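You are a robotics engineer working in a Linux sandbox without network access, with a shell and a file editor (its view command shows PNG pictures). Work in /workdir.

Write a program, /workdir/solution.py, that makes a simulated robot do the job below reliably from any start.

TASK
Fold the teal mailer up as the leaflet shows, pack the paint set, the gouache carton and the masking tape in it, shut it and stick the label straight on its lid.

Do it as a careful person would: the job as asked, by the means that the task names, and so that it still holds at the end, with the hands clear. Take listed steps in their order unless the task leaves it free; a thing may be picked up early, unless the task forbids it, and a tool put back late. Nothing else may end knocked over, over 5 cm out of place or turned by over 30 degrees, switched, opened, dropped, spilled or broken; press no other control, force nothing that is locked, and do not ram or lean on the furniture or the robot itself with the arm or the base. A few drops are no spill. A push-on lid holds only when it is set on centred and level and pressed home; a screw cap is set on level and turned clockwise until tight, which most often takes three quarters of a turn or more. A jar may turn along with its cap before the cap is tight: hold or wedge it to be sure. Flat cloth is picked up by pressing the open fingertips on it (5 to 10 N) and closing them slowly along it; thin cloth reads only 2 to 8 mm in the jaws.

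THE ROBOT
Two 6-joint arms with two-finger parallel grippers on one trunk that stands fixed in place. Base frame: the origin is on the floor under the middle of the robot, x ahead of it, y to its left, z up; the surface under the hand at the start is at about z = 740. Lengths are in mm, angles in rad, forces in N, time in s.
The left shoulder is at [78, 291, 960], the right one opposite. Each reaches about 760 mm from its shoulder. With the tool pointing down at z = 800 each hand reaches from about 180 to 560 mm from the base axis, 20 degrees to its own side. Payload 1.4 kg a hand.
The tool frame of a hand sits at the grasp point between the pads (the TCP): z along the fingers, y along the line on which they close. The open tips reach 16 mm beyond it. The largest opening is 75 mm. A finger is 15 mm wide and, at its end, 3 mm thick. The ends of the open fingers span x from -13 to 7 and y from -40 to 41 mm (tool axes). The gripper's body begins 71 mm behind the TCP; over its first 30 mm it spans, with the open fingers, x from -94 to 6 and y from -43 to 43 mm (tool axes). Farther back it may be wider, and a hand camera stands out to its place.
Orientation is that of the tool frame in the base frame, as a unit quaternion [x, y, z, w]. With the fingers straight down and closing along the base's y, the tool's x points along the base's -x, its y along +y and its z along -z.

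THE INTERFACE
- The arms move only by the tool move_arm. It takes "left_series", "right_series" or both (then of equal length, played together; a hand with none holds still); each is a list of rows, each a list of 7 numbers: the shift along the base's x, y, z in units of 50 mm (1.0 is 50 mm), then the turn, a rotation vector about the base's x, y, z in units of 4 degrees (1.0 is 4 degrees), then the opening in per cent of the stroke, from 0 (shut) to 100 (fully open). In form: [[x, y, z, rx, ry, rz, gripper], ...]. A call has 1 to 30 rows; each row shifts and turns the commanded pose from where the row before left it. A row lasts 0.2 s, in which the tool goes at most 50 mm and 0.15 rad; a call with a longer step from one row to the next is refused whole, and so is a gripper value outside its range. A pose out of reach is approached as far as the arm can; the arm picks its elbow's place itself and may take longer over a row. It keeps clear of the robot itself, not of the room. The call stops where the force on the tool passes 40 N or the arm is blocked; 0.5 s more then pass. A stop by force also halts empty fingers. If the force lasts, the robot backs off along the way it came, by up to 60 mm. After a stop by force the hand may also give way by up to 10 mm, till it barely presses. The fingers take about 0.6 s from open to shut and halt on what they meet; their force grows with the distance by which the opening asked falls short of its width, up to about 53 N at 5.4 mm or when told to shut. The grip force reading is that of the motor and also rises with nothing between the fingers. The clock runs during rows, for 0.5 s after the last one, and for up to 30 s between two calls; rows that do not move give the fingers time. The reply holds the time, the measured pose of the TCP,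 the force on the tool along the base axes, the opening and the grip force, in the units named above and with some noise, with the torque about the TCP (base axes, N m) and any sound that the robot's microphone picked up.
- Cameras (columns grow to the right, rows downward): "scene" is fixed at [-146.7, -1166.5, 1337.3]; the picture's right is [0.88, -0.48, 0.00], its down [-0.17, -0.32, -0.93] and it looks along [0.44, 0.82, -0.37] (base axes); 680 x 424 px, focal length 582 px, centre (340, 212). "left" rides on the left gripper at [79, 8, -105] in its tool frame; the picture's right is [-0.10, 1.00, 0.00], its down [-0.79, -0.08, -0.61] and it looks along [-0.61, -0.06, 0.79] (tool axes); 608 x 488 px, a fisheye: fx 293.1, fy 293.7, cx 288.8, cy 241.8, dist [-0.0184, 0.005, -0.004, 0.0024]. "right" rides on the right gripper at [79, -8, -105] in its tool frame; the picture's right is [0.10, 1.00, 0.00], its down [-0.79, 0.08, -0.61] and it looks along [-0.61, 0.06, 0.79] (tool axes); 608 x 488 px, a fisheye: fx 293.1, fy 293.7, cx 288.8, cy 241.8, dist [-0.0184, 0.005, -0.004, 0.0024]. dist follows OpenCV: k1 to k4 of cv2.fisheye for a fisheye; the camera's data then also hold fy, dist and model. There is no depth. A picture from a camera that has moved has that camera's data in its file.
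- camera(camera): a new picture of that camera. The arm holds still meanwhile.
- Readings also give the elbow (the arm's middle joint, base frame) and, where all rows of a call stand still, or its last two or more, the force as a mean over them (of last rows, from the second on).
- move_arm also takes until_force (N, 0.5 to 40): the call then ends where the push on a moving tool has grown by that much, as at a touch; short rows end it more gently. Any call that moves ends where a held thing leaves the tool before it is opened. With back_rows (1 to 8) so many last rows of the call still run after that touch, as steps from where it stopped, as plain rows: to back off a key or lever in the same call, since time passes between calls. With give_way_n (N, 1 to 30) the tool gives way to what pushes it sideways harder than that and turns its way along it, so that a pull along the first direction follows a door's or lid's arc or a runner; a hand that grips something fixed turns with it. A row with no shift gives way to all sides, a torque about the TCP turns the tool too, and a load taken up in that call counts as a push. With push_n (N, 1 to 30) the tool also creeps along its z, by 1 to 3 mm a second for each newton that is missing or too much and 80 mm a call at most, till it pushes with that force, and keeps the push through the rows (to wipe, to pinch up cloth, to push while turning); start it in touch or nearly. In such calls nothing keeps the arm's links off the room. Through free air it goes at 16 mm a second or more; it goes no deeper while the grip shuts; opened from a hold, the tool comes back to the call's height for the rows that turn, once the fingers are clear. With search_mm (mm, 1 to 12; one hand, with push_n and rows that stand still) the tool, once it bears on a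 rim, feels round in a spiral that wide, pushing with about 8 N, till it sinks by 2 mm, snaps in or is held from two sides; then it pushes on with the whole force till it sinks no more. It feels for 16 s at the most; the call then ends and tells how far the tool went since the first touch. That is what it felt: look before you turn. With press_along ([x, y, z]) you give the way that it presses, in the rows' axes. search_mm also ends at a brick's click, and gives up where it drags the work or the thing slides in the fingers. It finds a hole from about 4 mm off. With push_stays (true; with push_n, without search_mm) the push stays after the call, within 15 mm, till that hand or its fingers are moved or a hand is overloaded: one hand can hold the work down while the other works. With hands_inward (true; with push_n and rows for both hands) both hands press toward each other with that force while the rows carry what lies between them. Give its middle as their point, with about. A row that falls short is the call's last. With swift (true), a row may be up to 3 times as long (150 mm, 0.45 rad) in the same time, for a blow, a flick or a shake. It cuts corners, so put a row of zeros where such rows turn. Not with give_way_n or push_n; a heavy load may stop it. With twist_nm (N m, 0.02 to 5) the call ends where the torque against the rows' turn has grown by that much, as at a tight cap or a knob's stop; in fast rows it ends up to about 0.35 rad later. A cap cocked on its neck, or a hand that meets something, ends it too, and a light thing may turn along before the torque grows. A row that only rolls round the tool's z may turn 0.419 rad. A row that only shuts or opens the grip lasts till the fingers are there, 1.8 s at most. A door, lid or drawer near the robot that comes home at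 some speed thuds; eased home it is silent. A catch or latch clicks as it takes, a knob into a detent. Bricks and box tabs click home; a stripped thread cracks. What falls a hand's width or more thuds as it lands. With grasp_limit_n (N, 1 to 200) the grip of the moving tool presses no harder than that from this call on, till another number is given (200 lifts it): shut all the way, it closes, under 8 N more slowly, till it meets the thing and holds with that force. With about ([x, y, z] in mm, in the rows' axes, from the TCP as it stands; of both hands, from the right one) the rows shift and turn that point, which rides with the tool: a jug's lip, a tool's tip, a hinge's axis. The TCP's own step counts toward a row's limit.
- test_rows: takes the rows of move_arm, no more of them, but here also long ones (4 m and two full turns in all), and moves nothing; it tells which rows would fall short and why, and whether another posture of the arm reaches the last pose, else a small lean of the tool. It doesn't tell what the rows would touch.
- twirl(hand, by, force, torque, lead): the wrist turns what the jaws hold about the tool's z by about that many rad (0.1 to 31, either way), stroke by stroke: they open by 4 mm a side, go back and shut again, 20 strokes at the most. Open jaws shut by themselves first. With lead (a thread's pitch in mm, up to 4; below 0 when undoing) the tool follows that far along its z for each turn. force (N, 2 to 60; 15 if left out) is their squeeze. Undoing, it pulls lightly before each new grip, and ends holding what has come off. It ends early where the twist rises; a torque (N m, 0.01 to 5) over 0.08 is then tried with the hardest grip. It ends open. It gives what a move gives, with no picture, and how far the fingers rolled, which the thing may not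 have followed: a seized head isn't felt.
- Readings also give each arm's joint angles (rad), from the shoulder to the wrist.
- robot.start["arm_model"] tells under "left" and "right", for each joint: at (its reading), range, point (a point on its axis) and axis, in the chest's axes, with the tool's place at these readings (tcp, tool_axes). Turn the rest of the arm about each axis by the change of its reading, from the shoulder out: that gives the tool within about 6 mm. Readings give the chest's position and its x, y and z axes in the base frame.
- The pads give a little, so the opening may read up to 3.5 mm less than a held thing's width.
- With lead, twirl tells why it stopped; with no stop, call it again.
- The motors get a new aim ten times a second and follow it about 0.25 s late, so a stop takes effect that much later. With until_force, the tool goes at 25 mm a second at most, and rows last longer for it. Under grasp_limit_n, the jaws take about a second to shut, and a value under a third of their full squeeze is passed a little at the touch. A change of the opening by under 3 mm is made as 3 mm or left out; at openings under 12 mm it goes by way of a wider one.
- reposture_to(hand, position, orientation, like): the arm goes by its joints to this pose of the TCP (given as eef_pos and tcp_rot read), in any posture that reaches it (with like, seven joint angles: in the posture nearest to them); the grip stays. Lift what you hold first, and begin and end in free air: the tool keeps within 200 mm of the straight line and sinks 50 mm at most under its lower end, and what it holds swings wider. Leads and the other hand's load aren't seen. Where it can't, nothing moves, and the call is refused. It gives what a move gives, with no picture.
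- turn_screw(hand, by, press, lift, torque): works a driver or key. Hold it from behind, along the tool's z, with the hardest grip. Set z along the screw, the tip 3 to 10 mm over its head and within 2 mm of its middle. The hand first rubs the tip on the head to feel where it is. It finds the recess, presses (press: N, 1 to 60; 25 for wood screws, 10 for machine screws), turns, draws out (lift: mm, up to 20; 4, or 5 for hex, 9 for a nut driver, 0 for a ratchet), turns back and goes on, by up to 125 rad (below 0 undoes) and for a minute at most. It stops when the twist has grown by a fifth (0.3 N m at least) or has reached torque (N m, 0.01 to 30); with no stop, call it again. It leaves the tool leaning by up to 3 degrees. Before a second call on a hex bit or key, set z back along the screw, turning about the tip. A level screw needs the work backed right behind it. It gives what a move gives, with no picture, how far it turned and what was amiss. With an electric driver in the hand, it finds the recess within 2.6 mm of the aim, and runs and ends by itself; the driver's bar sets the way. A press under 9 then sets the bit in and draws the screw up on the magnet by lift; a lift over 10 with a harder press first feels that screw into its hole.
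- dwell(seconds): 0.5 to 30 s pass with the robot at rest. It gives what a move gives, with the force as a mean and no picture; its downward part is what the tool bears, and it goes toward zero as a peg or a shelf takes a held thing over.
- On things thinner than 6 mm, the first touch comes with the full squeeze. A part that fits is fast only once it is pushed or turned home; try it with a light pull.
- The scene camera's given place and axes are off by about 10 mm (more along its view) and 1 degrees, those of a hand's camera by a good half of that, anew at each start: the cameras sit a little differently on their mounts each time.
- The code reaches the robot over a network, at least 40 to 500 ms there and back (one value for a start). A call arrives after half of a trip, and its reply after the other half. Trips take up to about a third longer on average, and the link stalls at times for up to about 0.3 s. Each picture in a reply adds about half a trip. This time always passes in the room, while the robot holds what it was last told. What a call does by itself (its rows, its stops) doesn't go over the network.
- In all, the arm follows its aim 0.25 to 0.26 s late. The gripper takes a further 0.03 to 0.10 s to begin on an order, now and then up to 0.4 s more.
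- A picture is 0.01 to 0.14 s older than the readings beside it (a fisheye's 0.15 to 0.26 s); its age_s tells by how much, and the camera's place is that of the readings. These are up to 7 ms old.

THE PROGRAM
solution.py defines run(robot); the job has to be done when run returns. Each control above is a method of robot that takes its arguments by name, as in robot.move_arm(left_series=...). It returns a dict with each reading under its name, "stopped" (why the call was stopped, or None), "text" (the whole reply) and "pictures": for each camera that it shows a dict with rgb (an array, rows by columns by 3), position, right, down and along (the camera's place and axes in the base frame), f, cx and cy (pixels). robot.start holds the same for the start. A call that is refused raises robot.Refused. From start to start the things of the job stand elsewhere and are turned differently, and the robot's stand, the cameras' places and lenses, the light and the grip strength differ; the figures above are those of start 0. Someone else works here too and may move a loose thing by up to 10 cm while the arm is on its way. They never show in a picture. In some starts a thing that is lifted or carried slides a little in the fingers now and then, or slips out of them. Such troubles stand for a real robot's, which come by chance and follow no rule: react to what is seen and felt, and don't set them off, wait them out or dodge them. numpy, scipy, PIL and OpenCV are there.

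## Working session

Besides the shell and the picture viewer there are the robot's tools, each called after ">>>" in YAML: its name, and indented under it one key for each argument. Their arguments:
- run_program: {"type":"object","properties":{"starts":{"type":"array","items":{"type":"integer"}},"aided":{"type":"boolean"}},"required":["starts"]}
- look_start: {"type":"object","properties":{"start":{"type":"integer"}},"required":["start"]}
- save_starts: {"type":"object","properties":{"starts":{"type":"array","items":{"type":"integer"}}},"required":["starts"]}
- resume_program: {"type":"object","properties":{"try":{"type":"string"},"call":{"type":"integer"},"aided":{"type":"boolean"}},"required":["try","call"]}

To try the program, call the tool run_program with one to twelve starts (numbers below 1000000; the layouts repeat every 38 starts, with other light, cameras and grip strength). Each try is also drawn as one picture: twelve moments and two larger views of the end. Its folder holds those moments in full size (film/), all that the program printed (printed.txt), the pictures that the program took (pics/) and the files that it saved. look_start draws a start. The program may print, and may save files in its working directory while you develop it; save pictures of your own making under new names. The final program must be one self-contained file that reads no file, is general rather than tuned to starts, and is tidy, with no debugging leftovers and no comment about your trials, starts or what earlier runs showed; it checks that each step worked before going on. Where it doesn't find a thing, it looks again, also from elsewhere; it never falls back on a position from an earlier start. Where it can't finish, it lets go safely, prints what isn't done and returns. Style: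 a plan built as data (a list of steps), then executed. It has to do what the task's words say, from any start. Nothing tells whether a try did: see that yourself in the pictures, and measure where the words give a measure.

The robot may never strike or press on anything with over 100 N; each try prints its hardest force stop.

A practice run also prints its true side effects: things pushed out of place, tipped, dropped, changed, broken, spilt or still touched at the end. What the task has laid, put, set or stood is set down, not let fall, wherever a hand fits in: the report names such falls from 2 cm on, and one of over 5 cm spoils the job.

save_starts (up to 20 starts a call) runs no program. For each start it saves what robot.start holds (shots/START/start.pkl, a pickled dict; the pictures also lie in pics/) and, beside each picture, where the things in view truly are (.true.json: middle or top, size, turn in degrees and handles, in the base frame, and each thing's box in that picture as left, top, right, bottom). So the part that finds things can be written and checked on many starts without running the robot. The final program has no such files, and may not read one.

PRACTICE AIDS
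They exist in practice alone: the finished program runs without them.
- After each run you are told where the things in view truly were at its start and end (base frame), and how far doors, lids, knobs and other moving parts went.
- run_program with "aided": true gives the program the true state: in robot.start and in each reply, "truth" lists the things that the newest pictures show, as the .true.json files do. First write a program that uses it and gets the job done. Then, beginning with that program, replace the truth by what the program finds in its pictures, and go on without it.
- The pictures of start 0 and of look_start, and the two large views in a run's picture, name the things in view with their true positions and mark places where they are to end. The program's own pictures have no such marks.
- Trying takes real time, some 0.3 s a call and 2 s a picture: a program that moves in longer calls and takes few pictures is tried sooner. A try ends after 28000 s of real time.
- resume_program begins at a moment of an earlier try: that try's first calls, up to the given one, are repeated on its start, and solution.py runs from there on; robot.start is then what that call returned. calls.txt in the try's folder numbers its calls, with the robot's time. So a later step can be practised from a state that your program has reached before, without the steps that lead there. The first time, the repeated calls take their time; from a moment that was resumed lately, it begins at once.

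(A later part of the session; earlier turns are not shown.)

View /tmp/m.png

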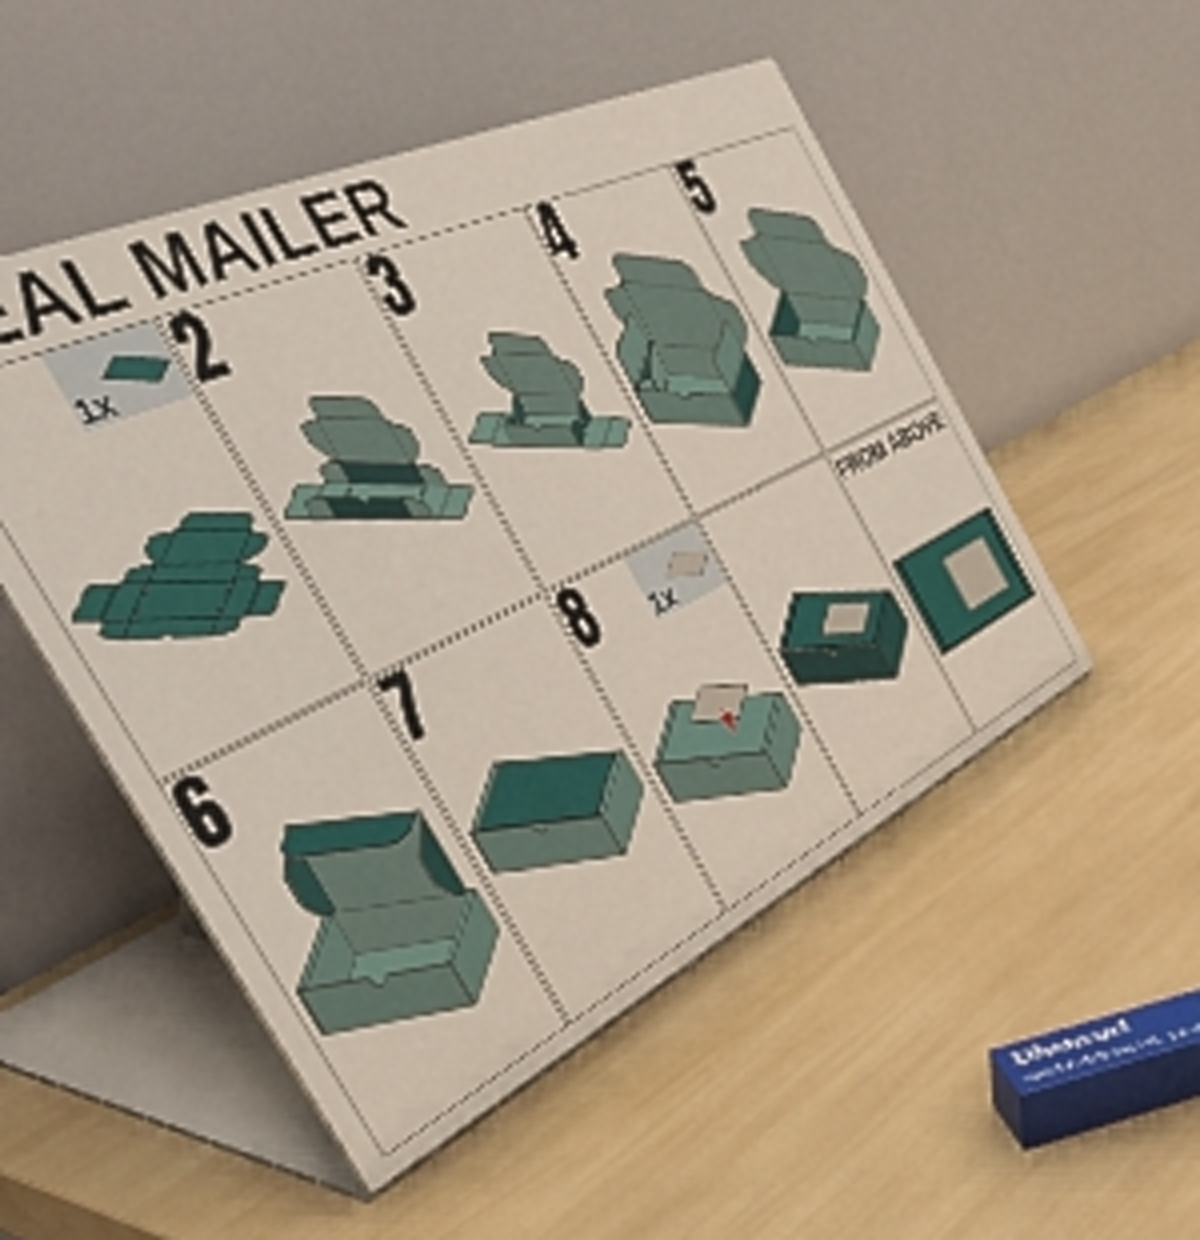

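```bash
mkdir -p /workdir/dev && cd /workdir/dev && cat > base.py <<'E'
import math, time, pickle
import numpy as np, cv2
from scipy.spatial.transform import Rotation as Rot

HANDS=('left','right')
def unit(v):
    v=np.asarray(v,float); return v/np.linalg.norm(v)
def rot(axis,deg): return Rot.from_rotvec(unit(axis)*math.radians(deg)).as_matrix()
def pose(p,R):
    T=np.eye(4); T[:3,:3]=R; T[:3,3]=p; return T
DOWN=np.diag([-1.,1,-1])
def tool(z,x):
    z=unit(z); x=np.asarray(x,float); x=unit(x-z*(x@z)); return np.c_[x,np.cross(z,x),z]
def read_pose(r,h): return pose(r[h+'_eef_pos'],Rot.from_quat(r[h+'_tcp_rot']).as_matrix())

class Kin:
    def __init__(s,start,h):
        m=start['arm_model'][h]; idx=[0,1,3,4,5,6]
        C=np.array(start['chest axes']).T; c=np.array(start['chest position'])
        s.at=np.array(m['at'])[idx]; s.rng=np.array(m['range'])[idx]
        s.pt=np.array(m['point'])[idx]@C.T+c; s.ax=np.array(m['axis'])[idx]@C.T
        s.ax/=np.linalg.norm(s.ax,axis=1)[:,None]
        s.T0=pose(C@np.array(m['tcp'])+c,Rot.from_matrix(C@np.array(m['tool_axes']).T).as_matrix())
    def fk(s,q,jac=False):
        T=np.eye(4); P=[];A=[]
        for i in range(6):
            P.append(T[:3,:3]@s.pt[i]+T[:3,3]); A.append(T[:3,:3]@s.ax[i])
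            R=cv2.Rodrigues(s.ax[i]*(q[i]-s.at[i]))[0]
            T=T@pose(s.pt[i]-R@s.pt[i],R)
        T=T@s.T0
        if not jac: return T
        P=np.array(P);A=np.array(A)
        return T,np.r_[np.cross(A,T[:3,3]-P).T,A.T],P,A
    def ik(s,T,q=None):
        q=(s.at if q is None else q).copy()
        for _ in range(60):
            F,J,_,_=s.fk(q,True)
            e=np.r_[T[:3,3]-F[:3,3],200*cv2.Rodrigues(T[:3,:3]@F[:3,:3].T)[0].ravel()]
            if np.linalg.norm(e)<.2: break
            J=J*np.r_[1,1,1,200,200,200][:,None]
            d=np.linalg.solve(J.T@J+25*np.eye(6),J.T@e)
            d*=min(1,.4/np.abs(d).max())
            q=np.clip(q+d,s.rng[:,0],s.rng[:,1])
        return q,np.linalg.norm(e)

class Bot:
    def __init__(s,robot):
        s.r=robot; s.last=robot.start
        s.cmd={h:read_pose(s.last,h) for h in HANDS}
        s.grip={h:min(100,s.last[h+'_grip_width']/.75) for h in HANDS}
        s.log=[]
    def T(s,h): return read_pose(s.last,h)
    def rows(s,h,T,n,grip):
        A=s.cmd[h]; d=(T[:3,3]-A[:3,3])/n/50
        w=np.degrees(Rot.from_matrix(T[:3,:3]@A[:3,:3].T).as_rotvec())/n/4
        return [[*map(float,d),*map(float,w),float(grip)] for _ in range(n)]
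    def need(s,h,T,step):
        A=s.cmd[h]
        return max(1,math.ceil(np.linalg.norm(T[:3,3]-A[:3,3])/step),math.ceil(Rot.from_matrix(T[:3,:3]@A[:3,:3].T).magnitude()/.14))
    def go(s,left=None,right=None,gl=None,gr=None,step=30,hold=0,**kw):
        tg={h:(T if isinstance(T,list) else [T]) for h,T in zip(HANDS,(left,right)) if T is not None}
        for h,g in zip(HANDS,(gl,gr)):
            if g is not None:
                s.grip[h]=g; tg.setdefault(h,[s.cmd[h]]*max([1]+[len(v) for v in tg.values()]))
        ser={h:[] for h in tg}
        for k in range(len(next(iter(tg.values())))):
            n=max(s.need(h,tg[h][k],step) for h in tg)
            for h in tg:
                ser[h]+=s.rows(h,tg[h][k],n,s.grip[h]); s.cmd[h]=tg[h][k].copy()
        for h in tg: ser[h]+=[[0]*6+[float(s.grip[h])]]*hold
        N=len(next(iter(ser.values())))
        for i in range(0,N,30):
            s.last=s.r.move_arm(**{h+'_series':v[i:i+30] for h,v in ser.items()},**kw)
            if s.last['stopped']:
                print('STOP',s.last['stopped'])
                for h in tg: s.cmd[h]=s.T(h)
                break
        return s.last
    def show(s,tag=''):
        for h in HANDS:
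            T=s.T(h); e=np.degrees(Rot.from_matrix(T[:3,:3]@s.cmd[h][:3,:3].T).as_rotvec())
            print(tag,h[0],'t',s.last['time'],'p',T[:3,3].round(1),'err',(T[:3,3]-s.cmd[h][:3,3]).round(1),e.round(1),'F',s.last[h+'_force'],'w',s.last[h+'_grip_width'])
    def pic(s,cam,name=None):
        r=s.r.camera(camera=cam); s.log.append((name,cam,r,dict(s.last)))
        return r
    def save(s,fn='log.pkl'): pickle.dump(s.log,open(fn,'wb'))
E
cat > mk.sh <<'E'
#!/bin/bash
# usage: mk.sh file...  -> concatenates into solution.py
cd /workdir/dev; cat "$@" > ../solution.py; python3 -m py_compile ../solution.py
E
chmod +x mk.sh
cat > e1.py <<'E'
def run(robot):
    b=Bot(robot)
    b.go(left=pose([300,330,1000],DOWN),right=pose([400,-100,900],DOWN)); b.show('a')
    print(b.last['text']); print(b.last.keys(), list(b.last.get('pictures',{})))
    r=b.pic('right'); print(r['text'],r.keys())
    b.go(right=b.cmd['right'],hold=3); b.show('still')
    b.go(right=b.cmd['right'],hold=3); b.show('still')
    # camera straight down over the blank
    Rv=rot([0,1,0],38)@DOWN
    b.go(right=pose([420,-100,860],rot([0,1,0],20)@DOWN)); b.show('b'); b.pic('right')
    b.go(right=pose([480,-160,860],rot([0,0,1],-40)@rot([0,1,0],20)@DOWN)); b.show('c'); b.pic('right')
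    b.go(right=pose([420,-420,930],DOWN)); b.show('d'); b.pic('right')
    b.go(right=pose([440,-440,860],DOWN)); b.show('d'); b.pic('right')
    b.go(left=pose([570,200,900],rot([0,1,0],-10)@DOWN)); b.show('e'); b.pic('left')
    b.go(left=pose([500,0,860],rot([0,0,1],30)@rot([0,1,0],10)@DOWN)); b.show('e'); b.pic('left')
    b.pic('scene')
    b.save()
E
./mk.sh base.py e1.py
```

```text
(no output)
```

>>> run_program:
  starts: [0]
  aided: true

```text
start 0: the program ran to its end; ended at 19 s after 17 calls; force stops 0; side effects: none; picture: runs/003_start0/film.png
truly, at the start (base frame, mm): teal mailer middle [474.0, -78.0, 741.0], turned -129.0 degrees; paint set middle [401.0, 197.0, 750.0], turned 83.0 degrees; teal mailer inside top [477.0, -80.0, 743.0], turned -129.0 degrees; gouache carton middle [494.0, 246.0, 751.0], turned 84.0 degrees; masking tape middle [643.0, 205.0, 749.0], turned 25.0 degrees; label middle [513.0, -452.0, 815.0], turned -80.0 degrees; teal mailer right front ear middle [338.0, -115.0, 741.0], turned to -0.0 degrees (shut 90.0, open 0.0); teal mailer right wall top middle [379.0, -196.0, 741.0], turned to 0.0 degrees (shut 90.0, open 0.0); teal mailer right inner wall middle [360.0, -220.0, 741.0], turned to 0.0 degrees (shut 90.0, open 0.0); teal mailer right outer wall middle [399.0, -172.0, 741.0], turned to -0.0 degrees (shut 90.0, open 0.0); teal mailer front wall middle [409.0, -25.0, 741.0], turned to 0.0 degrees (shut 90.0, open 0.0); teal mailer right back ear middle [467.0, -219.0, 741.0], turned to 0.0 degrees (shut 90.0, open 0.0); teal mailer back wall middle [540.0, -130.0, 741.0], turned to -0.0 degrees (shut 90.0, open 0.0); teal mailer left front ear middle [482.0, 64.0, 741.0], turned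 to -0.0 degrees (shut 90.0, open 0.0); teal mailer right lid wing middle [541.0, -262.0, 741.0], turned to 0.0 degrees (shut 90.0, open 0.0); teal mailer left outer wall middle [550.0, 17.0, 741.0], turned to -0.0 degrees (shut 90.0, open 0.0)
truly, at the end (base frame, mm): teal mailer middle [474.0, -78.0, 741.0], turned -129.0 degrees; paint set middle [401.0, 197.0, 750.0], turned 83.0 degrees; teal mailer inside top [477.0, -80.0, 743.0], turned -129.0 degrees; gouache carton middle [494.0, 246.0, 751.0], turned 84.0 degrees; masking tape middle [643.0, 205.0, 749.0], turned 25.0 degrees; label middle [513.0, -452.0, 815.0], turned -80.0 degrees; label feeder middle [562.0, -443.0, 777.0], turned -80.0 degrees; teal mailer left inner wall middle [588.0, 65.0, 741.0], turned to 0.0 degrees (shut 90.0, open 0.0); teal mailer left front ear middle [482.0, 64.0, 741.0], turned to -0.0 degrees (shut 90.0, open 0.0); teal mailer left wall top middle [569.0, 41.0, 741.0], turned to 0.0 degrees (shut 90.0, open 0.0); teal mailer left outer wall middle [550.0, 17.0, 741.0], turned to -0.0 degrees (shut 90.0, open 0.0); teal mailer right lid wing middle [541.0, -262.0, 741.0], turned to 0.0 degrees (shut 90.0, open 0.0); teal mailer right back ear middle [467.0, -219.0, 741.0], turned to 0.0 degrees (shut 90.0, open 0.0); teal mailer right inner wall middle [360.0, -220.0, 741.0], turned to 0.0 degrees (shut 90.0, open 0.0); teal mailer right wall top middle [379.0, -196.0, 741.0], turned to 0.0 degrees (shut 90.0, open 0.0); teal mailer left back ear middle [611.0, -40.0, 741.0], turned to 0.0 degrees (shut 90.0, open 0.0)
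truly, parts that move: teal mailer right front ear turns from 90 (shut) to 0 (open) degrees: -0 at the start, -0 to -0 on the way, -0 at the end; teal mailer right wall top turns from 90 (shut) to 0 (open) degrees: 0 at the start, 0 to 0 on the way, 0 at the end; teal mailer right inner wall turns from 90 (shut) to 0 (open) degrees: 0 at the start, 0 to 0 on the way, 0 at the end; teal mailer right outer wall turns from 90 (shut) to 0 (open) degrees: -0 at the start, -0 to -0 on the way, -0 at the end; teal mailer front wall turns from 90 (shut) to 0 (open) degrees: 0 at the start, 0 to 0 on the way, 0 at the end; teal mailer right back ear turns from 90 (shut) to 0 (open) degrees: 0 at the start, 0 to 0 on the way, 0 at the end; teal mailer back wall turns from 90 (shut) to 0 (open) degrees: -0 at the start, -0 to -0 on the way, -0 at the end; teal mailer left front ear turns from 90 (shut) to 0 (open) degrees: -0 at the start, -0 to -0 on the way, -0 at the end
 0.0]
right_grip_width: 75.0
right_grip_force: 0.1
right_joint angles: [0.48, 0.651, 0.0, 1.272, 1.208, 1.566, 0.482]
right_elbow: [220.1, -216.9, 1170.0]
left joints allow a turn about the tool's z of: [2.094, -2.269]
right joints allow a turn about the tool's z of: [1.571, -2.618]
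chest position: [0.2, -0.1, 960.0]
chest axes: [[1.0, 0.0, 0.0], [0.0, 1.0, 0.0], [0.0, 0.0, 1.0]]
dict_keys(['stopped', 'text', 'time', 'left_eef_pos', 'left_tcp_rot', 'left_force', 'left_ft_torque', 'left_grip_width', 'left_grip_force', 'left_joint angles', 'left_elbow', 'right_eef_pos', 'right_tcp_rot', 'right_force', 'right_ft_torque', 'right_grip_width', 'right_grip_force', 'right_joint angles', 'right_elbow', "left joints allow a turn about the tool's z of", "right joints allow a turn about the tool's z of", 'chest position', 'chest axes', 'truth', 'pictures']) []
taken dict_keys(['stopped', 'text', 'taken', 'truth', 'pictures'])
still l t 3.7 p [300.3 331.8 999. ] err [ 0.3  1.8 -1. ] [0.9 0.  0.3] F [-0.1, -0.9, -0.9] w 75.0
still r t 3.7 p [400.  -98.5 900.9] err [0.  1.5 0.9] [ 0.6 -0.3 -0.1] F [-1.7, -0.2, 0.5] w 75.0
still l t 5.4 p [300.3 331.8 999. ] err [ 0.3  1.8 -1. ] [0.9 0.  0.3] F [0.1, 0.1, 0.0] w 75.0
still r t 5.4 p [400.  -98.5 900.9] err [0.  1.5 0.9] [ 0.6 -0.3 -0.1] F [-1.6, -1.2, -1.2] w 75.0
b l t 6.7 p [300.3 331.7 999. ] err [ 0.3  1.7 -1. ] [0.9 0.  0.3] F [-1.3, -1.1, -0.4] w 75.0
b r t 6.7 p [429.9 -91.5 865.3] err [9.9 8.5 5.3] [  2.  -10.5   0. ] F [-7.6, -3.8, -2.0] w 75.0
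c l t 8.8 p [300.3 331.8 999. ] err [ 0.3  1.8 -1. ] [0.9 0.  0.3] F [-0.7, -0.7, -0.4] w 75.0
c r t 8.8 p [ 478.6 -159.8  868.2] err [-1.4  0.2  8.2] [-3.5 -5.9  0.1] F [6.4, 1.2, -0.3] w 75.0
d l t 11.8 p [300.3 331.7 999. ] err [ 0.3  1.7 -1. ] [0.9 0.  0.3] F [-0.4, -0.6, -0.2] w 75.0
d r t 11.8 p [ 413.5 -419.2  939.1] err [-6.5  0.8  9.1] [ 0.1 -5.   0.2] F [4.8, -1.3, 1.1] w 75.0
d l t 13.5 p [300.3 331.8 999. ] err [ 0.3  1.8 -1. ] [0.9 0.  0.3] F [0.1, 0.0, -0.2] w 75.0
d r t 13.5 p [ 433.6 -440.9  873.5] err [-6.4 -0.9 13.5] [-0.3 -5.8  0. ] F [0.1, -0.1, 0.7] w 75.0
e l t 16.8 p [550.3 210.8 917.9] err [-19.7  10.8  17.9] [-0.6 -1.  -0.3] F [-0.1, 0.6, 1.2] w 75.0
e r t 16.8 p [ 433.3 -441.2  871.4] err [-6.7 -1.2 11.4] [-0.1 -5.8 -0.1] F [-0.1, 0.5, -0.2] w 75.0
e l t 18.3 p [534.4 185.5 899.7] err [ 34.4 185.5  39.7] [  4.4 -16.3 -26.1] F [0.7, 0.0, 0.2] w 75.0
e r t 18.3 p [ 433.3 -441.3  871.4] err [-6.7 -1.3 11.4] [-0.1 -5.8 -0.1] F [1.0, -0.5, 0.6] w 75.0
```

```bash
cd /workdir; ls runs/003_start0 runs/003_start0/*/ | head -80; head -50 runs/003_start0/printed.txt | cut -c1-220; cat runs/003_start0/calls.txt | cut -c1-300
```

```text
runs/003_start0:
calls.txt
film
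film.png
log.pkl
pics
printed.txt
solution.py

runs/003_start0/film/:
00_0s.png
01_0s.png
02_5s.png
03_5s.png
04_12s.png
05_12s.png
06_17s.png
07_17s.png
08_19s.png
09_19s.png
10_19s.png
11_19s.png

runs/003_start0/pics/:
000_left.json
000_left.png
000_right.json
000_right.png
000_scene.json
000_scene.png
002_right.json
002_right.png
007_right.json
007_right.png
009_right.json
009_right.png
012_right.json
012_right.png
014_right.json
014_right.png
016_left.json
016_left.png
019_left.json
019_left.png
020_scene.json
020_scene.png
a l t 1.9 p [300.2 332.  999. ] err [ 0.2  2.  -1. ] [0.9 0.  0.3] F [-0.9, -1.0, -2.4] w 75.0
a r t 1.9 p [399.8 -98.5 900.9] err [-0.2  1.5  0.9] [ 0.6 -0.3 -0.1] F [-3.2, -1.8, -1.5] w 75.0
time: 1.9
left_eef_pos: [300.2, 332.0, 999.0]
left_tcp_rot: [-0.003, 1.0, 0.008, 0.0]
left_force: [-0.9, -1.0, -2.4]
left_ft_torque: [0.05, 0.0, 0.01]
left_grip_width: 75.0
left_grip_force: 0.0
left_joint angles: [-0.105, 0.052, 0.0, 1.696, 1.391, 1.587, -0.098]
left_elbow: [94.0, 303.8, 1223.9]
right_eef_pos: [399.8, -98.5, 900.9]
right_tcp_rot: [0.001, 1.0, 0.005, 0.003]
right_force: [-3.2, -1.8, -1.5]
right_ft_torque: [0.02, -0.01, 0.0]
right_grip_width: 75.0
right_grip_force: 0.1
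right_joint angles: [0.48, 0.651, 0.0, 1.272, 1.208, 1.566, 0.482]
right_elbow: [220.1, -216.9, 1170.0]
left joints allow a turn about the tool's z of: [2.094, -2.269]
right joints allow a turn about the tool's z of: [1.571, -2.618]
chest position: [0.2, -0.1, 960.0]
chest axes: [[1.0, 0.0, 0.0], [0.0, 1.0, 0.0], [0.0, 0.0, 1.0]]
dict_keys(['stopped', 'text', 'time', 'left_eef_pos', 'left_tcp_rot', 'left_force', 'left_ft_torque', 'left_grip_width', 'left_grip_force', 'left_joint angles', 'left_elbow', 'right_eef_pos', 'right_tcp_rot', 'right_forc
taken dict_keys(['stopped', 'text', 'taken', 'truth', 'pictures'])
still l t 3.7 p [300.3 331.8 999. ] err [ 0.3  1.8 -1. ] [0.9 0.  0.3] F [-0.1, -0.9, -0.9] w 75.0
still r t 3.7 p [400.  -98.5 900.9] err [0.  1.5 0.9] [ 0.6 -0.3 -0.1] F [-1.7, -0.2, 0.5] w 75.0
still l t 5.4 p [300.3 331.8 999. ] err [ 0.3  1.8 -1. ] [0.9 0.  0.3] F [0.1, 0.1, 0.0] w 75.0
still r t 5.4 p [400.  -98.5 900.9] err [0.  1.5 0.9] [ 0.6 -0.3 -0.1] F [-1.6, -1.2, -1.2] w 75.0
b l t 6.7 p [300.3 331.7 999. ] err [ 0.3  1.7 -1. ] [0.9 0.  0.3] F [-1.3, -1.1, -0.4] w 75.0
b r t 6.7 p [429.9 -91.5 865.3] err [9.9 8.5 5.3] [  2.  -10.5   0. ] F [-7.6, -3.8, -2.0] w 75.0
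c l t 8.8 p [300.3 331.8 999. ] err [ 0.3  1.8 -1. ] [0.9 0.  0.3] F [-0.7, -0.7, -0.4] w 75.0
c r t 8.8 p [ 478.6 -159.8  868.2] err [-1.4  0.2  8.2] [-3.5 -5.9  0.1] F [6.4, 1.2, -0.3] w 75.0
d l t 11.8 p [300.3 331.7 999. ] err [ 0.3  1.7 -1. ] [0.9 0.  0.3] F [-0.4, -0.6, -0.2] w 75.0
d r t 11.8 p [ 413.5 -419.2  939.1] err [-6.5  0.8  9.1] [ 0.1 -5.   0.2] F [4.8, -1.3, 1.1] w 75.0
d l t 13.5 p [300.3 331.8 999. ] err [ 0.3  1.8 -1. ] [0.9 0.  0.3] F [0.1, 0.0, -0.2] w 75.0
d r t 13.5 p [ 433.6 -440.9  873.5] err [-6.4 -0.9 13.5] [-0.3 -5.8  0. ] F [0.1, -0.1, 0.7] w 75.0
e l t 16.8 p [550.3 210.8 917.9] err [-19.7  10.8  17.9] [-0.6 -1.  -0.3] F [-0.1, 0.6, 1.2] w 75.0
e r t 16.8 p [ 433.3 -441.2  871.4] err [-6.7 -1.2 11.4] [-0.1 -5.8 -0.1] F [-0.1, 0.5, -0.2] w 75.0
e l t 18.3 p [534.4 185.5 899.7] err [ 34.4 185.5  39.7] [  4.4 -16.3 -26.1] F [0.7, 0.0, 0.2] w 75.0
e r t 18.3 p [ 433.3 -441.3  871.4] err [-6.7 -1.3 11.4] [-0.1 -5.8 -0.1] F [1.0, -0.5, 0.6] w 75.0
1 1.9 s move_arm
2 2.1 s camera
3 3.7 s move_arm
4 5.4 s move_arm
5 6.7 s move_arm
6 7.0 s camera
7 8.8 s move_arm
8 9.0 s camera
9 11.8 s move_arm
10 12.1 s camera
11 13.5 s move_arm
12 13.7 s camera
13 16.8 s move_arm
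14 17.0 s camera
15 18.3 s move_arm
16 18.5 s camera
17 18.9 s camera
```

View /workdir/runs/003_start0/film.png

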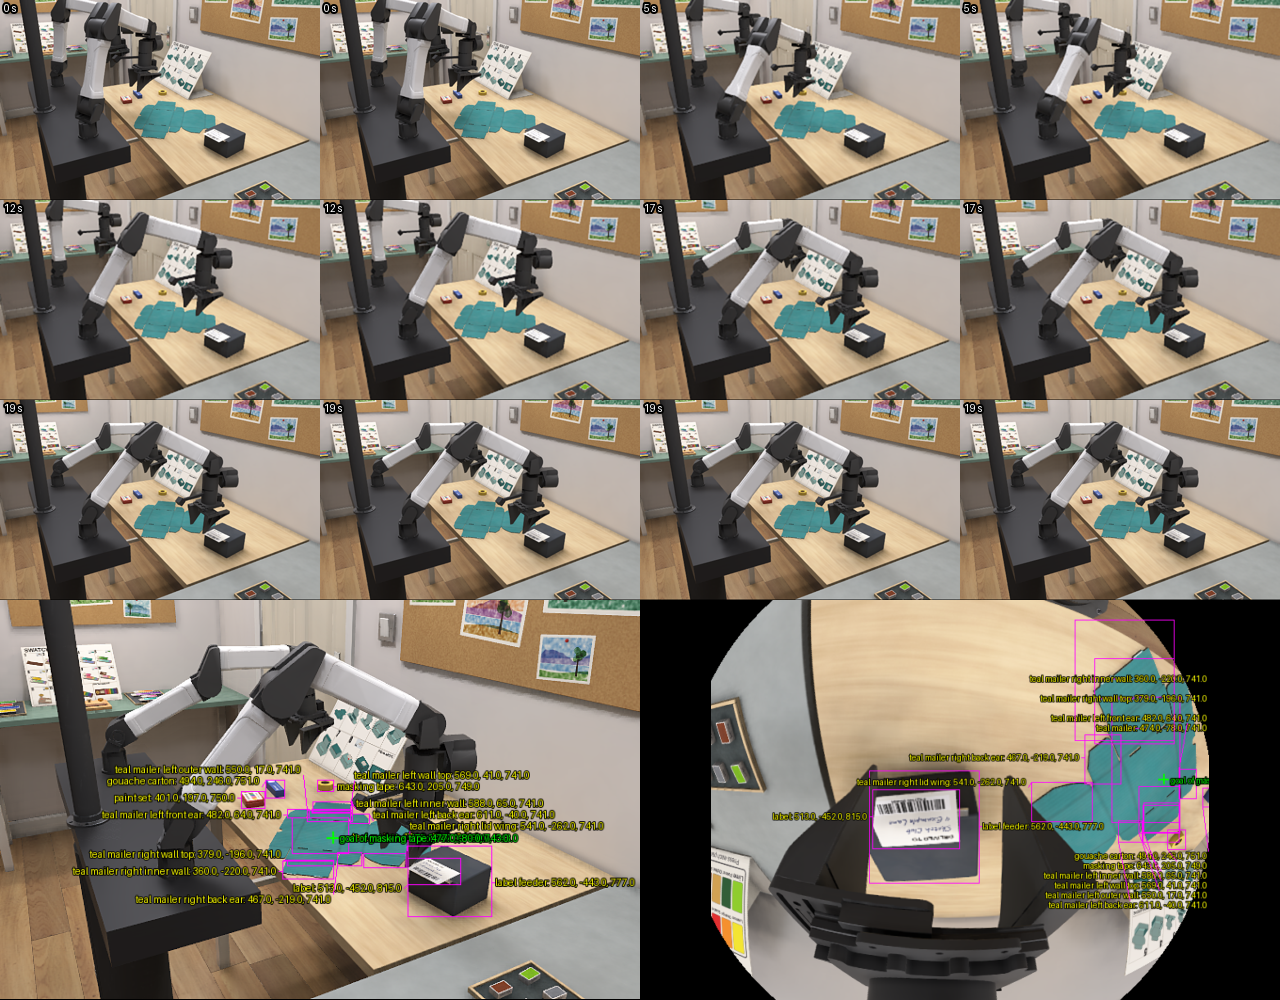

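```bash
cd /workdir; cat > /tmp/a.py <<'E'
import numpy as np, cv2, pickle
d='runs/003_start0/pics/'
ims=[cv2.imread(d+f+'.png') for f in ['002_right','007_right','009_right','012_right','016_left','019_left']]
cv2.imwrite('/tmp/m.png',np.vstack([np.hstack(ims[i*3:i*3+3]) for i in range(2)]))
L=pickle.load(open('runs/003_start0/log.pkl','rb'))
for l in L[1:2]+L[6:7]: print(l[3]['text'][:600]); print(l[3]['stopped'], l[3]['text'][-400:])
print(L[0][2]['taken'],L[0][2]['text'])
E
python3 /tmp/a.py
```

```text
time: 6.7
left_eef_pos: [300.3, 331.7, 999.0]
left_tcp_rot: [-0.003, 1.0, 0.008, 0.0]
left_force: [-1.3, -1.1, -0.4]
left_ft_torque: [0.03, -0.01, 0.05]
left_grip_width: 75.0
left_grip_force: 0.0
left_joint angles: [-0.103, 0.052, 0.0, 1.696, 1.391, 1.587, -0.098]
left_elbow: [94.1, 303.1, 1224.0]
right_eef_pos: [429.9, -91.5, 865.3]
right_tcp_rot: [-0.003, 0.996, 0.017, -0.083]
right_force: [-7.6, -3.8, -2.0]
right_ft_torque: [0.19, -0.32, 0.02]
right_grip_width: 75.0
right_grip_force: 0.1
right_joint angles: [0.431, 1.009, 0.0, 0.824, 1.447, 1.47, 0.419]
right_elbow: [281.0, -198.0, 1101.0]

None les: [0.431, 1.009, 0.0, 0.824, 1.447, 1.47, 0.419]
right_elbow: [281.0, -198.0, 1101.0]
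right hand out of reach, approached as far as the arm can: row 3 (row 3: joint 4 at its end (1 is at the shoulder); short by 13.0 mm and 0.105 rad)
right joints allow a turn about the tool's z of: [1.571, -0.175]
chest position: [0.2, -0.1, 960.0]
chest axes: [[1.0, 0.0, 0.0], [0.0, 1.0, 0.0], [0.0, 0.0, 1.0]]
time: 18.3
left_eef_pos: [534.4, 185.5, 899.7]
left_tcp_rot: [-0.032, 0.998, -0.003, 0.059]
left_force: [0.7, 0.0, 0.2]
left_ft_torque: [0.0, 0.02, -0.03]
left_grip_width: 75.0
left_grip_force: 0.0
left_joint angles: [0.22, 1.169, 0.0, 0.318, 1.539, 1.593, 0.281]
left_elbow: [316.9, 243.0, 1062.9]
left hand out of reach, approached as far as the arm can: row 2 (row 2: joint 4 at its end (1 is at the shoulder); short by 26.0 mm and 0.087 rad)
right_eef_pos: [433.3, -441.3, 871.4]
right_tcp_rot: [0.001, 0.999, -0.001, 0.051]
right_force: [1.0, -0.5, 0.6]
right_ft_torque: [0.0, 0.01, -0.03]
right
None .999, -0.001, 0.051]
right_force: [1.0, -0.5, 0.6]
right_ft_torque: [0.0, 0.01, -0.03]
right_grip_width: 75.0
right_grip_force: 0.1
right_joint angles: [-0.34, 0.613, 0.0, 1.442, 0.988, 1.538, -0.335]
right_elbow: [221.9, -356.9, 1176.1]
left joints allow a turn about the tool's z of: [2.443, -1.745]
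chest position: [0.2, -0.1, 960.0]
chest axes: [[1.0, 0.0, 0.0], [0.0, 1.0, 0.0], [0.0, 0.0, 1.0]]
 taken
```

View /tmp/m.png

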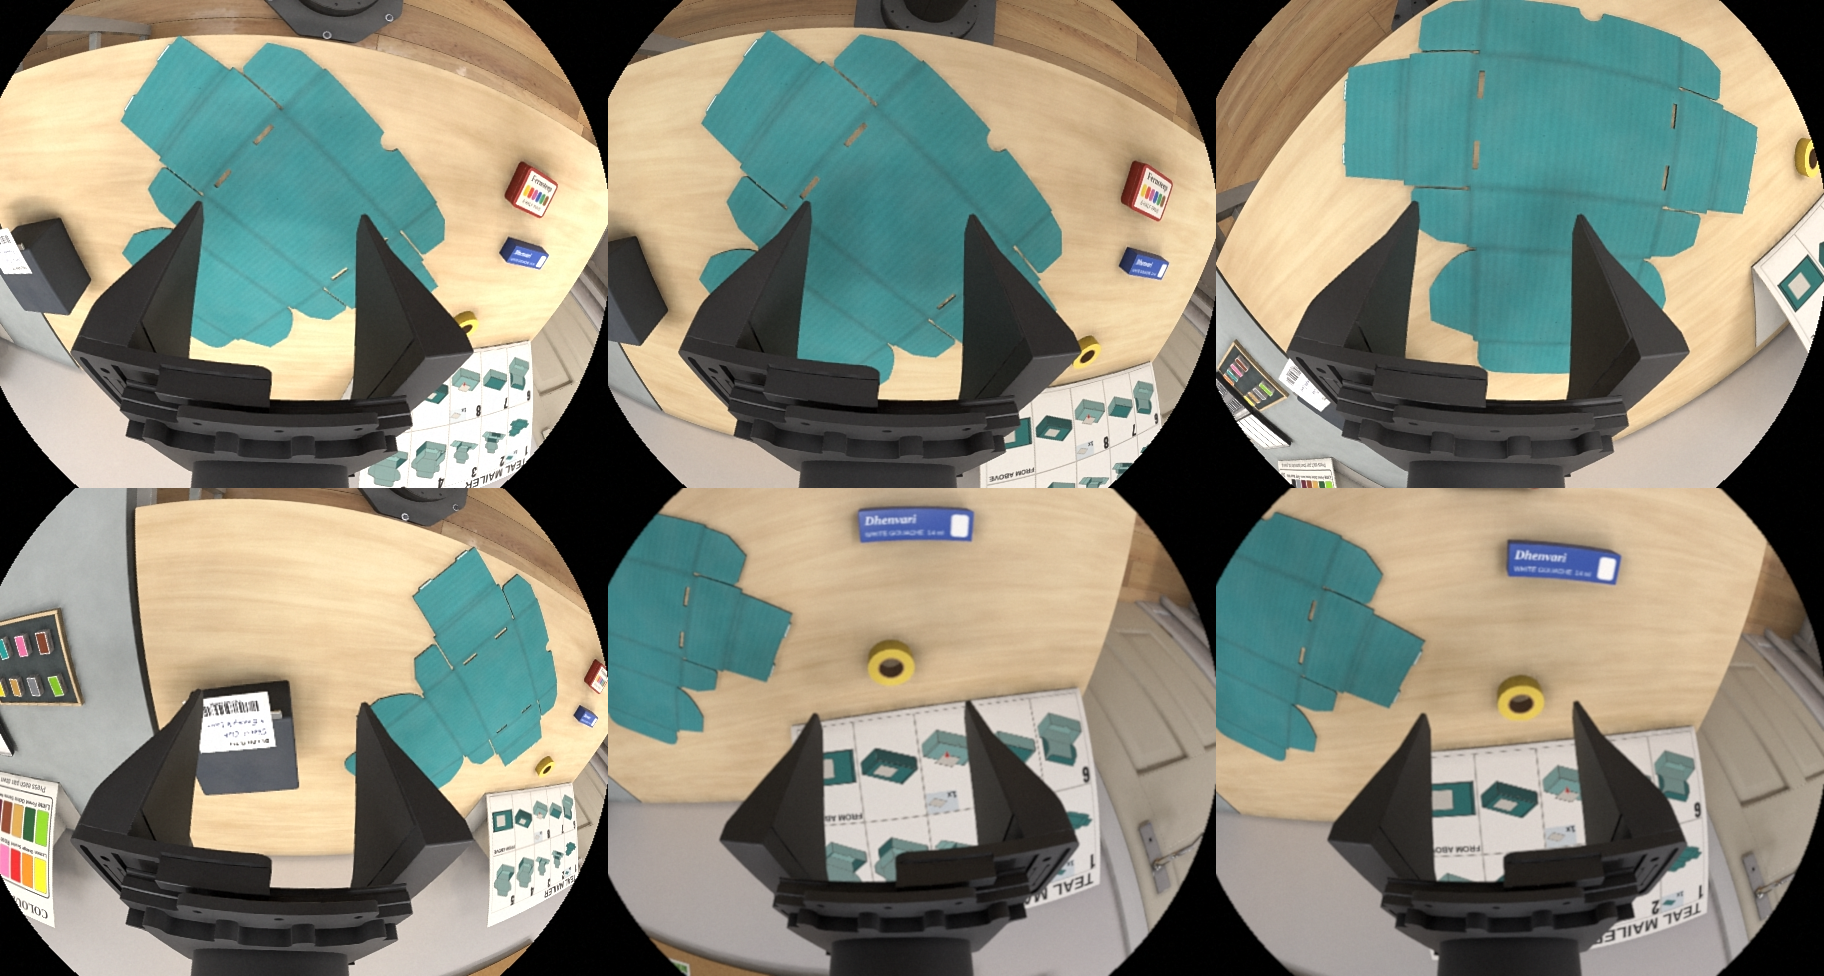

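```bash
cd /workdir/dev; cat >> base.py <<'E'

class Cam:
    def __init__(s,p):
        s.rgb=p['rgb']; s.f=np.array([p['f'],p.get('fy',p['f'])]); s.c=np.array([p['cx'],p['cy']])
        s.k=np.array(p['dist']) if p.get('model')=='fisheye' else None
        s.T=pose(p['position'],Rot.from_matrix(np.c_[p['right'],p['down'],p['along']]).as_matrix())
    def project(s,P,T=None):
        T=s.T if T is None else T
        X=(np.asarray(P,float)-T[:3,3])@T[:3,:3]
        if s.k is None: return X[...,:2]/np.maximum(X[...,2:],1e-6)*s.f+s.c
        r=np.hypot(X[...,0],X[...,1])+1e-9; t=np.arctan2(r,X[...,2]); t2=np.minimum(t*t,2.5)
        d=t*(1+t2*(s.k[0]+t2*(s.k[1]+t2*(s.k[2]+t2*s.k[3]))))
        return X[...,:2]*(d/r)[...,None]*s.f+s.c
    def rays(s,uv,T=None):
        T=s.T if T is None else T
        x=(np.asarray(uv,float)-s.c)/s.f
        if s.k is None: v=np.concatenate([x,np.ones_like(x[...,:1])],-1)
        else:
            d=np.hypot(x[...,0],x[...,1])+1e-9; t=d.copy()
            for _ in range(5):
                t2=t*t; t=d/(1+t2*(s.k[0]+t2*(s.k[1]+t2*(s.k[2]+t2*s.k[3]))))
            v=np.concatenate([x*(np.sin(t)/d)[...,None],np.cos(t)[...,None]],-1)
        return v@T[:3,:3].T
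    def on_plane(s,uv,z,T=None):
        T=s.T if T is None else T
        v=s.rays(uv,T); return T[:3,3]+v*((z-T[2,3])/v[...,2])[...,None]
    def rectify(s,F,x0,x1,y0,y1,res,z=0,T=None,img=None):
        X,Y=np.meshgrid(np.arange(x0,x1,res),np.arange(y1,y0,-res))
        P=np.stack([X,Y,np.full_like(X,z,float)],-1)@F[:3,:3].T+F[:3,3]
        uv=s.project(P,T).astype(np.float32)
        return cv2.remap(s.rgb if img is None else img,uv[...,0],uv[...,1],cv2.INTER_CUBIC)
E
cat > /tmp/a.py <<'E'
import sys; sys.path.insert(0,'/workdir/dev')
from base import *
L=pickle.load(open('/workdir/runs/003_start0/log.pkl','rb'))
F=pose([474,-78,740],rot([0,0,1],-129))
c=Cam(L[2][2]['pictures']['right'])
im=c.rectify(F,-240,240,-140,300,1/3,z=3)[...,::-1].copy()
for x in range(-200,240,50): cv2.line(im,((x+240)*3,0),((x+240)*3,im.shape[0]),(0,0,255),1)
for y in range(-100,300,50): cv2.line(im,(0,(300-y)*3),(im.shape[1],(300-y)*3),(0,0,255),1)
cv2.imwrite('/tmp/m.png',im)
E
python3 /tmp/a.py
```

```text
(no output)
```

View /tmp/m.png

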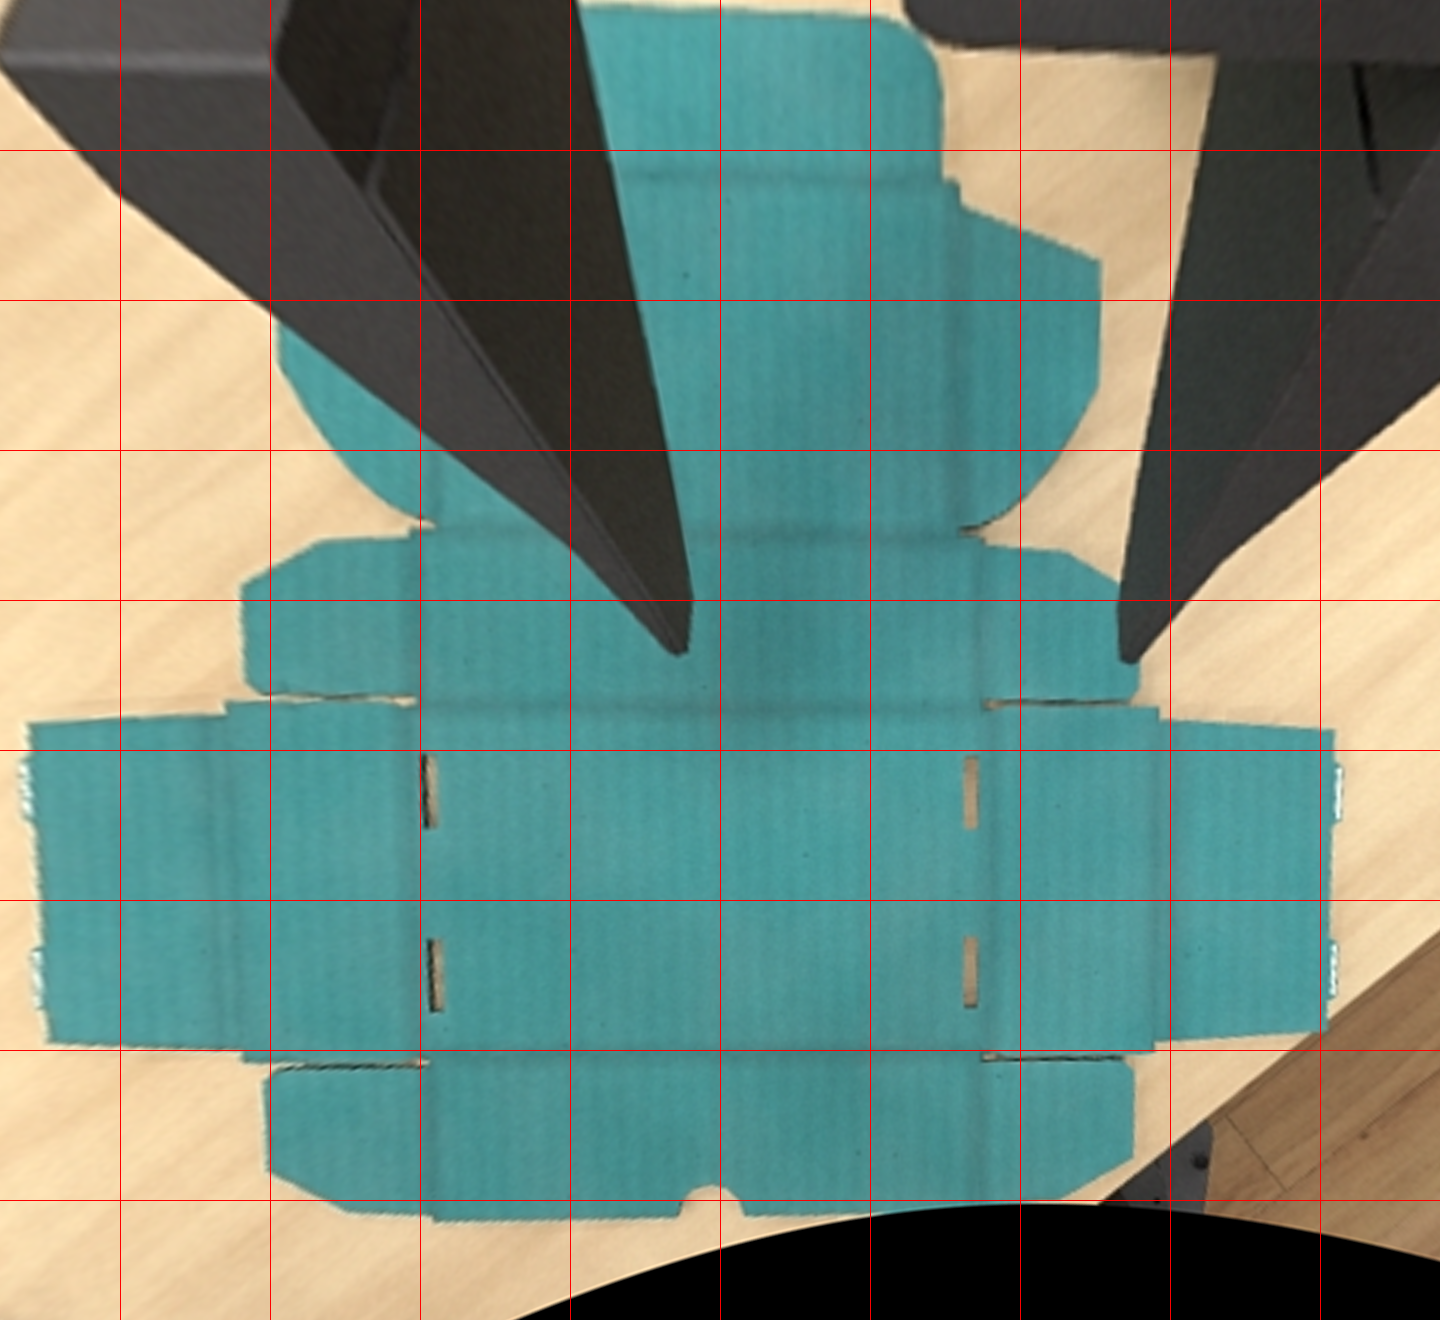

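```bash
cd /workdir; cat > /tmp/a.py <<'E'
import json,glob,numpy as np,collections
acc=collections.defaultdict(list)
for s in range(38):
    th={}
    for f in sorted(glob.glob(f'shots/{s}/pics/*.true.json')):
        for t in json.load(open(f))['things']: th[t['name']]=t
    m=th['teal mailer']; a=np.radians(m['yaw']); R=np.array([[np.cos(a),-np.sin(a)],[np.sin(a),np.cos(a)]])
    for n,t in th.items():
        if 'pivot' in t:
            f=lambda p:(np.array(p[:2])-m['centre'][:2])@R
            acc[n].append(np.r_[f(t['pivot']),f(t['centre']),f(t['handles'][0]) if 'handles' in t else [0,0],t['shut_open']])
        if n=='teal mailer inside': acc[n].append(np.r_[(np.array(t['top'][:2])-m['centre'][:2])@R])
    if 'label feeder' in th:
        l=th['label'];fd=th['label feeder'];a=np.radians(l['yaw']); R=np.array([[np.cos(a),-np.sin(a)],[np.sin(a),np.cos(a)]])
        acc['feeder'].append((np.array(fd['centre'][:2])-l['centre'][:2])@R)
for n,v in sorted(acc.items()): print(n,len(v),np.mean(v,0).round(1))
E
python3 /tmp/a.py
```

```text
feeder 4 [ 0.3 50.3]
teal mailer back wall 29 [ 0.1 56.5 -0.  84.1  0.   0.  90.   0. ]
teal mailer front wall 25 [  0.  -56.6   0.1 -83.8   0.    0.   90.    0. ]
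teal mailer inside 38 [-0.  4.]
teal mailer left back ear 13 [ -89.9   84.8 -114.8   82.8 -134.4   79.    90.     0. ]
teal mailer left front ear 24 [ -89.9  -84.7 -114.8  -82.6 -134.4  -78.7   90.     0. ]
teal mailer left inner wall 16 [-1.551e+02 -0.000e+00 -1.823e+02 -1.000e-01 -2.012e+02 -1.000e-01
  9.000e+01  0.000e+00]
teal mailer left lid wing 12 [ -82.3  164.8 -102.2  167.6 -120.2  179.5   90.     0. ]
teal mailer left outer wall 21 [ -93.1    0.3 -121.     0.2    0.     0.    90.     0. ]
teal mailer left wall top 19 [-1.483e+02  1.000e-01 -1.518e+02  2.000e-01  0.000e+00  0.000e+00
  9.000e+01  0.000e+00]
teal mailer lid 14 [-1.000e-01  1.117e+02 -2.000e-01  1.666e+02  0.000e+00  0.000e+00
  9.000e+01  0.000e+00]
teal mailer right back ear 30 [ 89.8  84.8 114.6  82.7 134.4  78.9  90.    0. ]
teal mailer right front ear 26 [ 90.  -84.6 114.8 -82.6 134.5 -78.8  90.    0. ]
teal mailer right inner wall 28 [1.551e+02 1.000e-01 1.821e+02 0.000e+00 2.014e+02 1.000e-01 9.000e+01
 0.000e+00]
teal mailer right lid wing 17 [ 81.8 165.  101.7 167.9 119.8 179.7  90.    0. ]
teal mailer right outer wall 28 [9.330e+01 1.000e-01 1.211e+02 2.000e-01 0.000e+00 0.000e+00 9.000e+01
 0.000e+00]
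teal mailer right wall top 30 [1.483e+02 1.000e-01 1.518e+02 2.000e-01 0.000e+00 0.000e+00 9.000e+01
 0.000e+00]
teal mailer tuck flap 15 [ -0.7 221.   -0.7 245.2  -0.7 261.2  90.    0. ]
```

```bash
cd /workdir; cat > /tmp/a.py <<'E'
import sys; sys.path.insert(0,'/workdir/dev')
from base import *
from scipy.optimize import least_squares
L=pickle.load(open('/workdir/runs/003_start0/log.pkl','rb'))
F=pose([474,-78,740],rot([0,0,1],-129))
c=Cam(L[2][2]['pictures']['right'])
def uv(p): return c.project(F[:3,:3]@np.array([p[0]/3-240,300-p[1]/3,3])+F[:3,3])
pairs={'earFt':((1133,1157),(268,1172)),'earFb':((1134,1071),(264,1080)),'earFc':((1060,1199),(346,1212)),
'topF':((1154,1050),(243,1061)),'topB':((1158,707),(226,702)),'inF':((1327,1031),(49,1042)),'inB':((1335,730),(27,723)),
'earBb':((1139,690),(245,682)),'earBc':((1068,551),(319,541)),'bw':((984,538),(411,528)),'wing':((1099,384),(279,368)),
'slot1':((970,757),(430,755)),'slot2':((970,828),(431,828)),'slot3':((970,938),(435,940)),'slot4':((970,1008),(436,1012)),'notch':((745,1215),(679,1215))}
def delta(x): return c.T@pose(x[:3],Rot.from_rotvec(x[3:6]/200).as_matrix())
def pts(x):
    T=np.linalg.inv(F)@delta(x)
    return {k:[c.on_plane(uv(p),3,T)[:2] for p in v] for k,v in pairs.items()}
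def res(x):
    P=pts(x); r=[]
    for a,b in P.values(): r+=[a[0]+b[0],a[1]-b[1]]
    for f,b in (('topF','topB'),('inF','inB'),('slot1','slot4'),('slot2','slot3'),('earFb','earBb'),('earFc','earBc')):
        for i in (0,1): r+=[P[f][i][0]-P[b][i][0],P[f][i][1]+P[b][i][1]]
    r+=[3*(P['topF'][0][0]+P['topB'][0][0]-P['topF'][1][0]-P['topB'][1][0]-4*155.1)]
    return np.array(r)
o=least_squares(res,np.zeros(6)); print(o.x[:3],np.degrees(o.x[3:]/200),np.abs(o.fun).max())
for k,v in pts(o.x).items(): print(k,np.round(v,1).tolist())
im=c.rectify(F,-220,220,-120,280,1/3,z=3,T=delta(o.x))[...,::-1].copy()
for x in range(-200,220,10):
  for y in range(-100,280,10): cv2.circle(im,((x+220)*3,(280-y)*3),2 if x%50==0 and y%50==0 else 0,(0,0,255),-1)
cv2.imwrite('/tmp/m.png',cv2.resize(im[:,600:],None,fx=1.5,fy=1.5))
E
python3 /tmp/a.py
```

```text
[ 2.58847507  9.57116461 -4.12662095] [ 3.00545972 -1.79918467 -0.59882791] 1.2902127417480997
earFt [[148.4, -97.4], [-148.6, -97.8]]
earFb [[148.4, -66.5], [-148.5, -66.2]]
earFc [[122.4, -112.2], [-123.4, -112.2]]
topF [[155.4, -59.1], [-155.0, -59.6]]
topB [[155.1, 60.4], [-154.9, 59.9]]
inF [[217.4, -52.9], [-217.2, -52.5]]
inB [[217.5, 52.9], [-218.0, 52.7]]
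earBb [[148.4, 66.1], [-148.6, 66.4]]
earBc [[123.4, 112.5], [-123.1, 112.1]]
bw [[94.8, 116.3], [-93.7, 116.7]]
wing [[133.4, 167.5], [-133.4, 166.5]]
slot1 [[90.2, 43.0], [-90.1, 42.9]]
slot2 [[90.3, 18.8], [-90.6, 18.7]]
slot3 [[90.3, -19.2], [-90.5, -19.0]]
slot4 [[90.4, -43.6], [-91.0, -43.5]]
notch [[11.8, -115.8], [-10.9, -115.4]]
```

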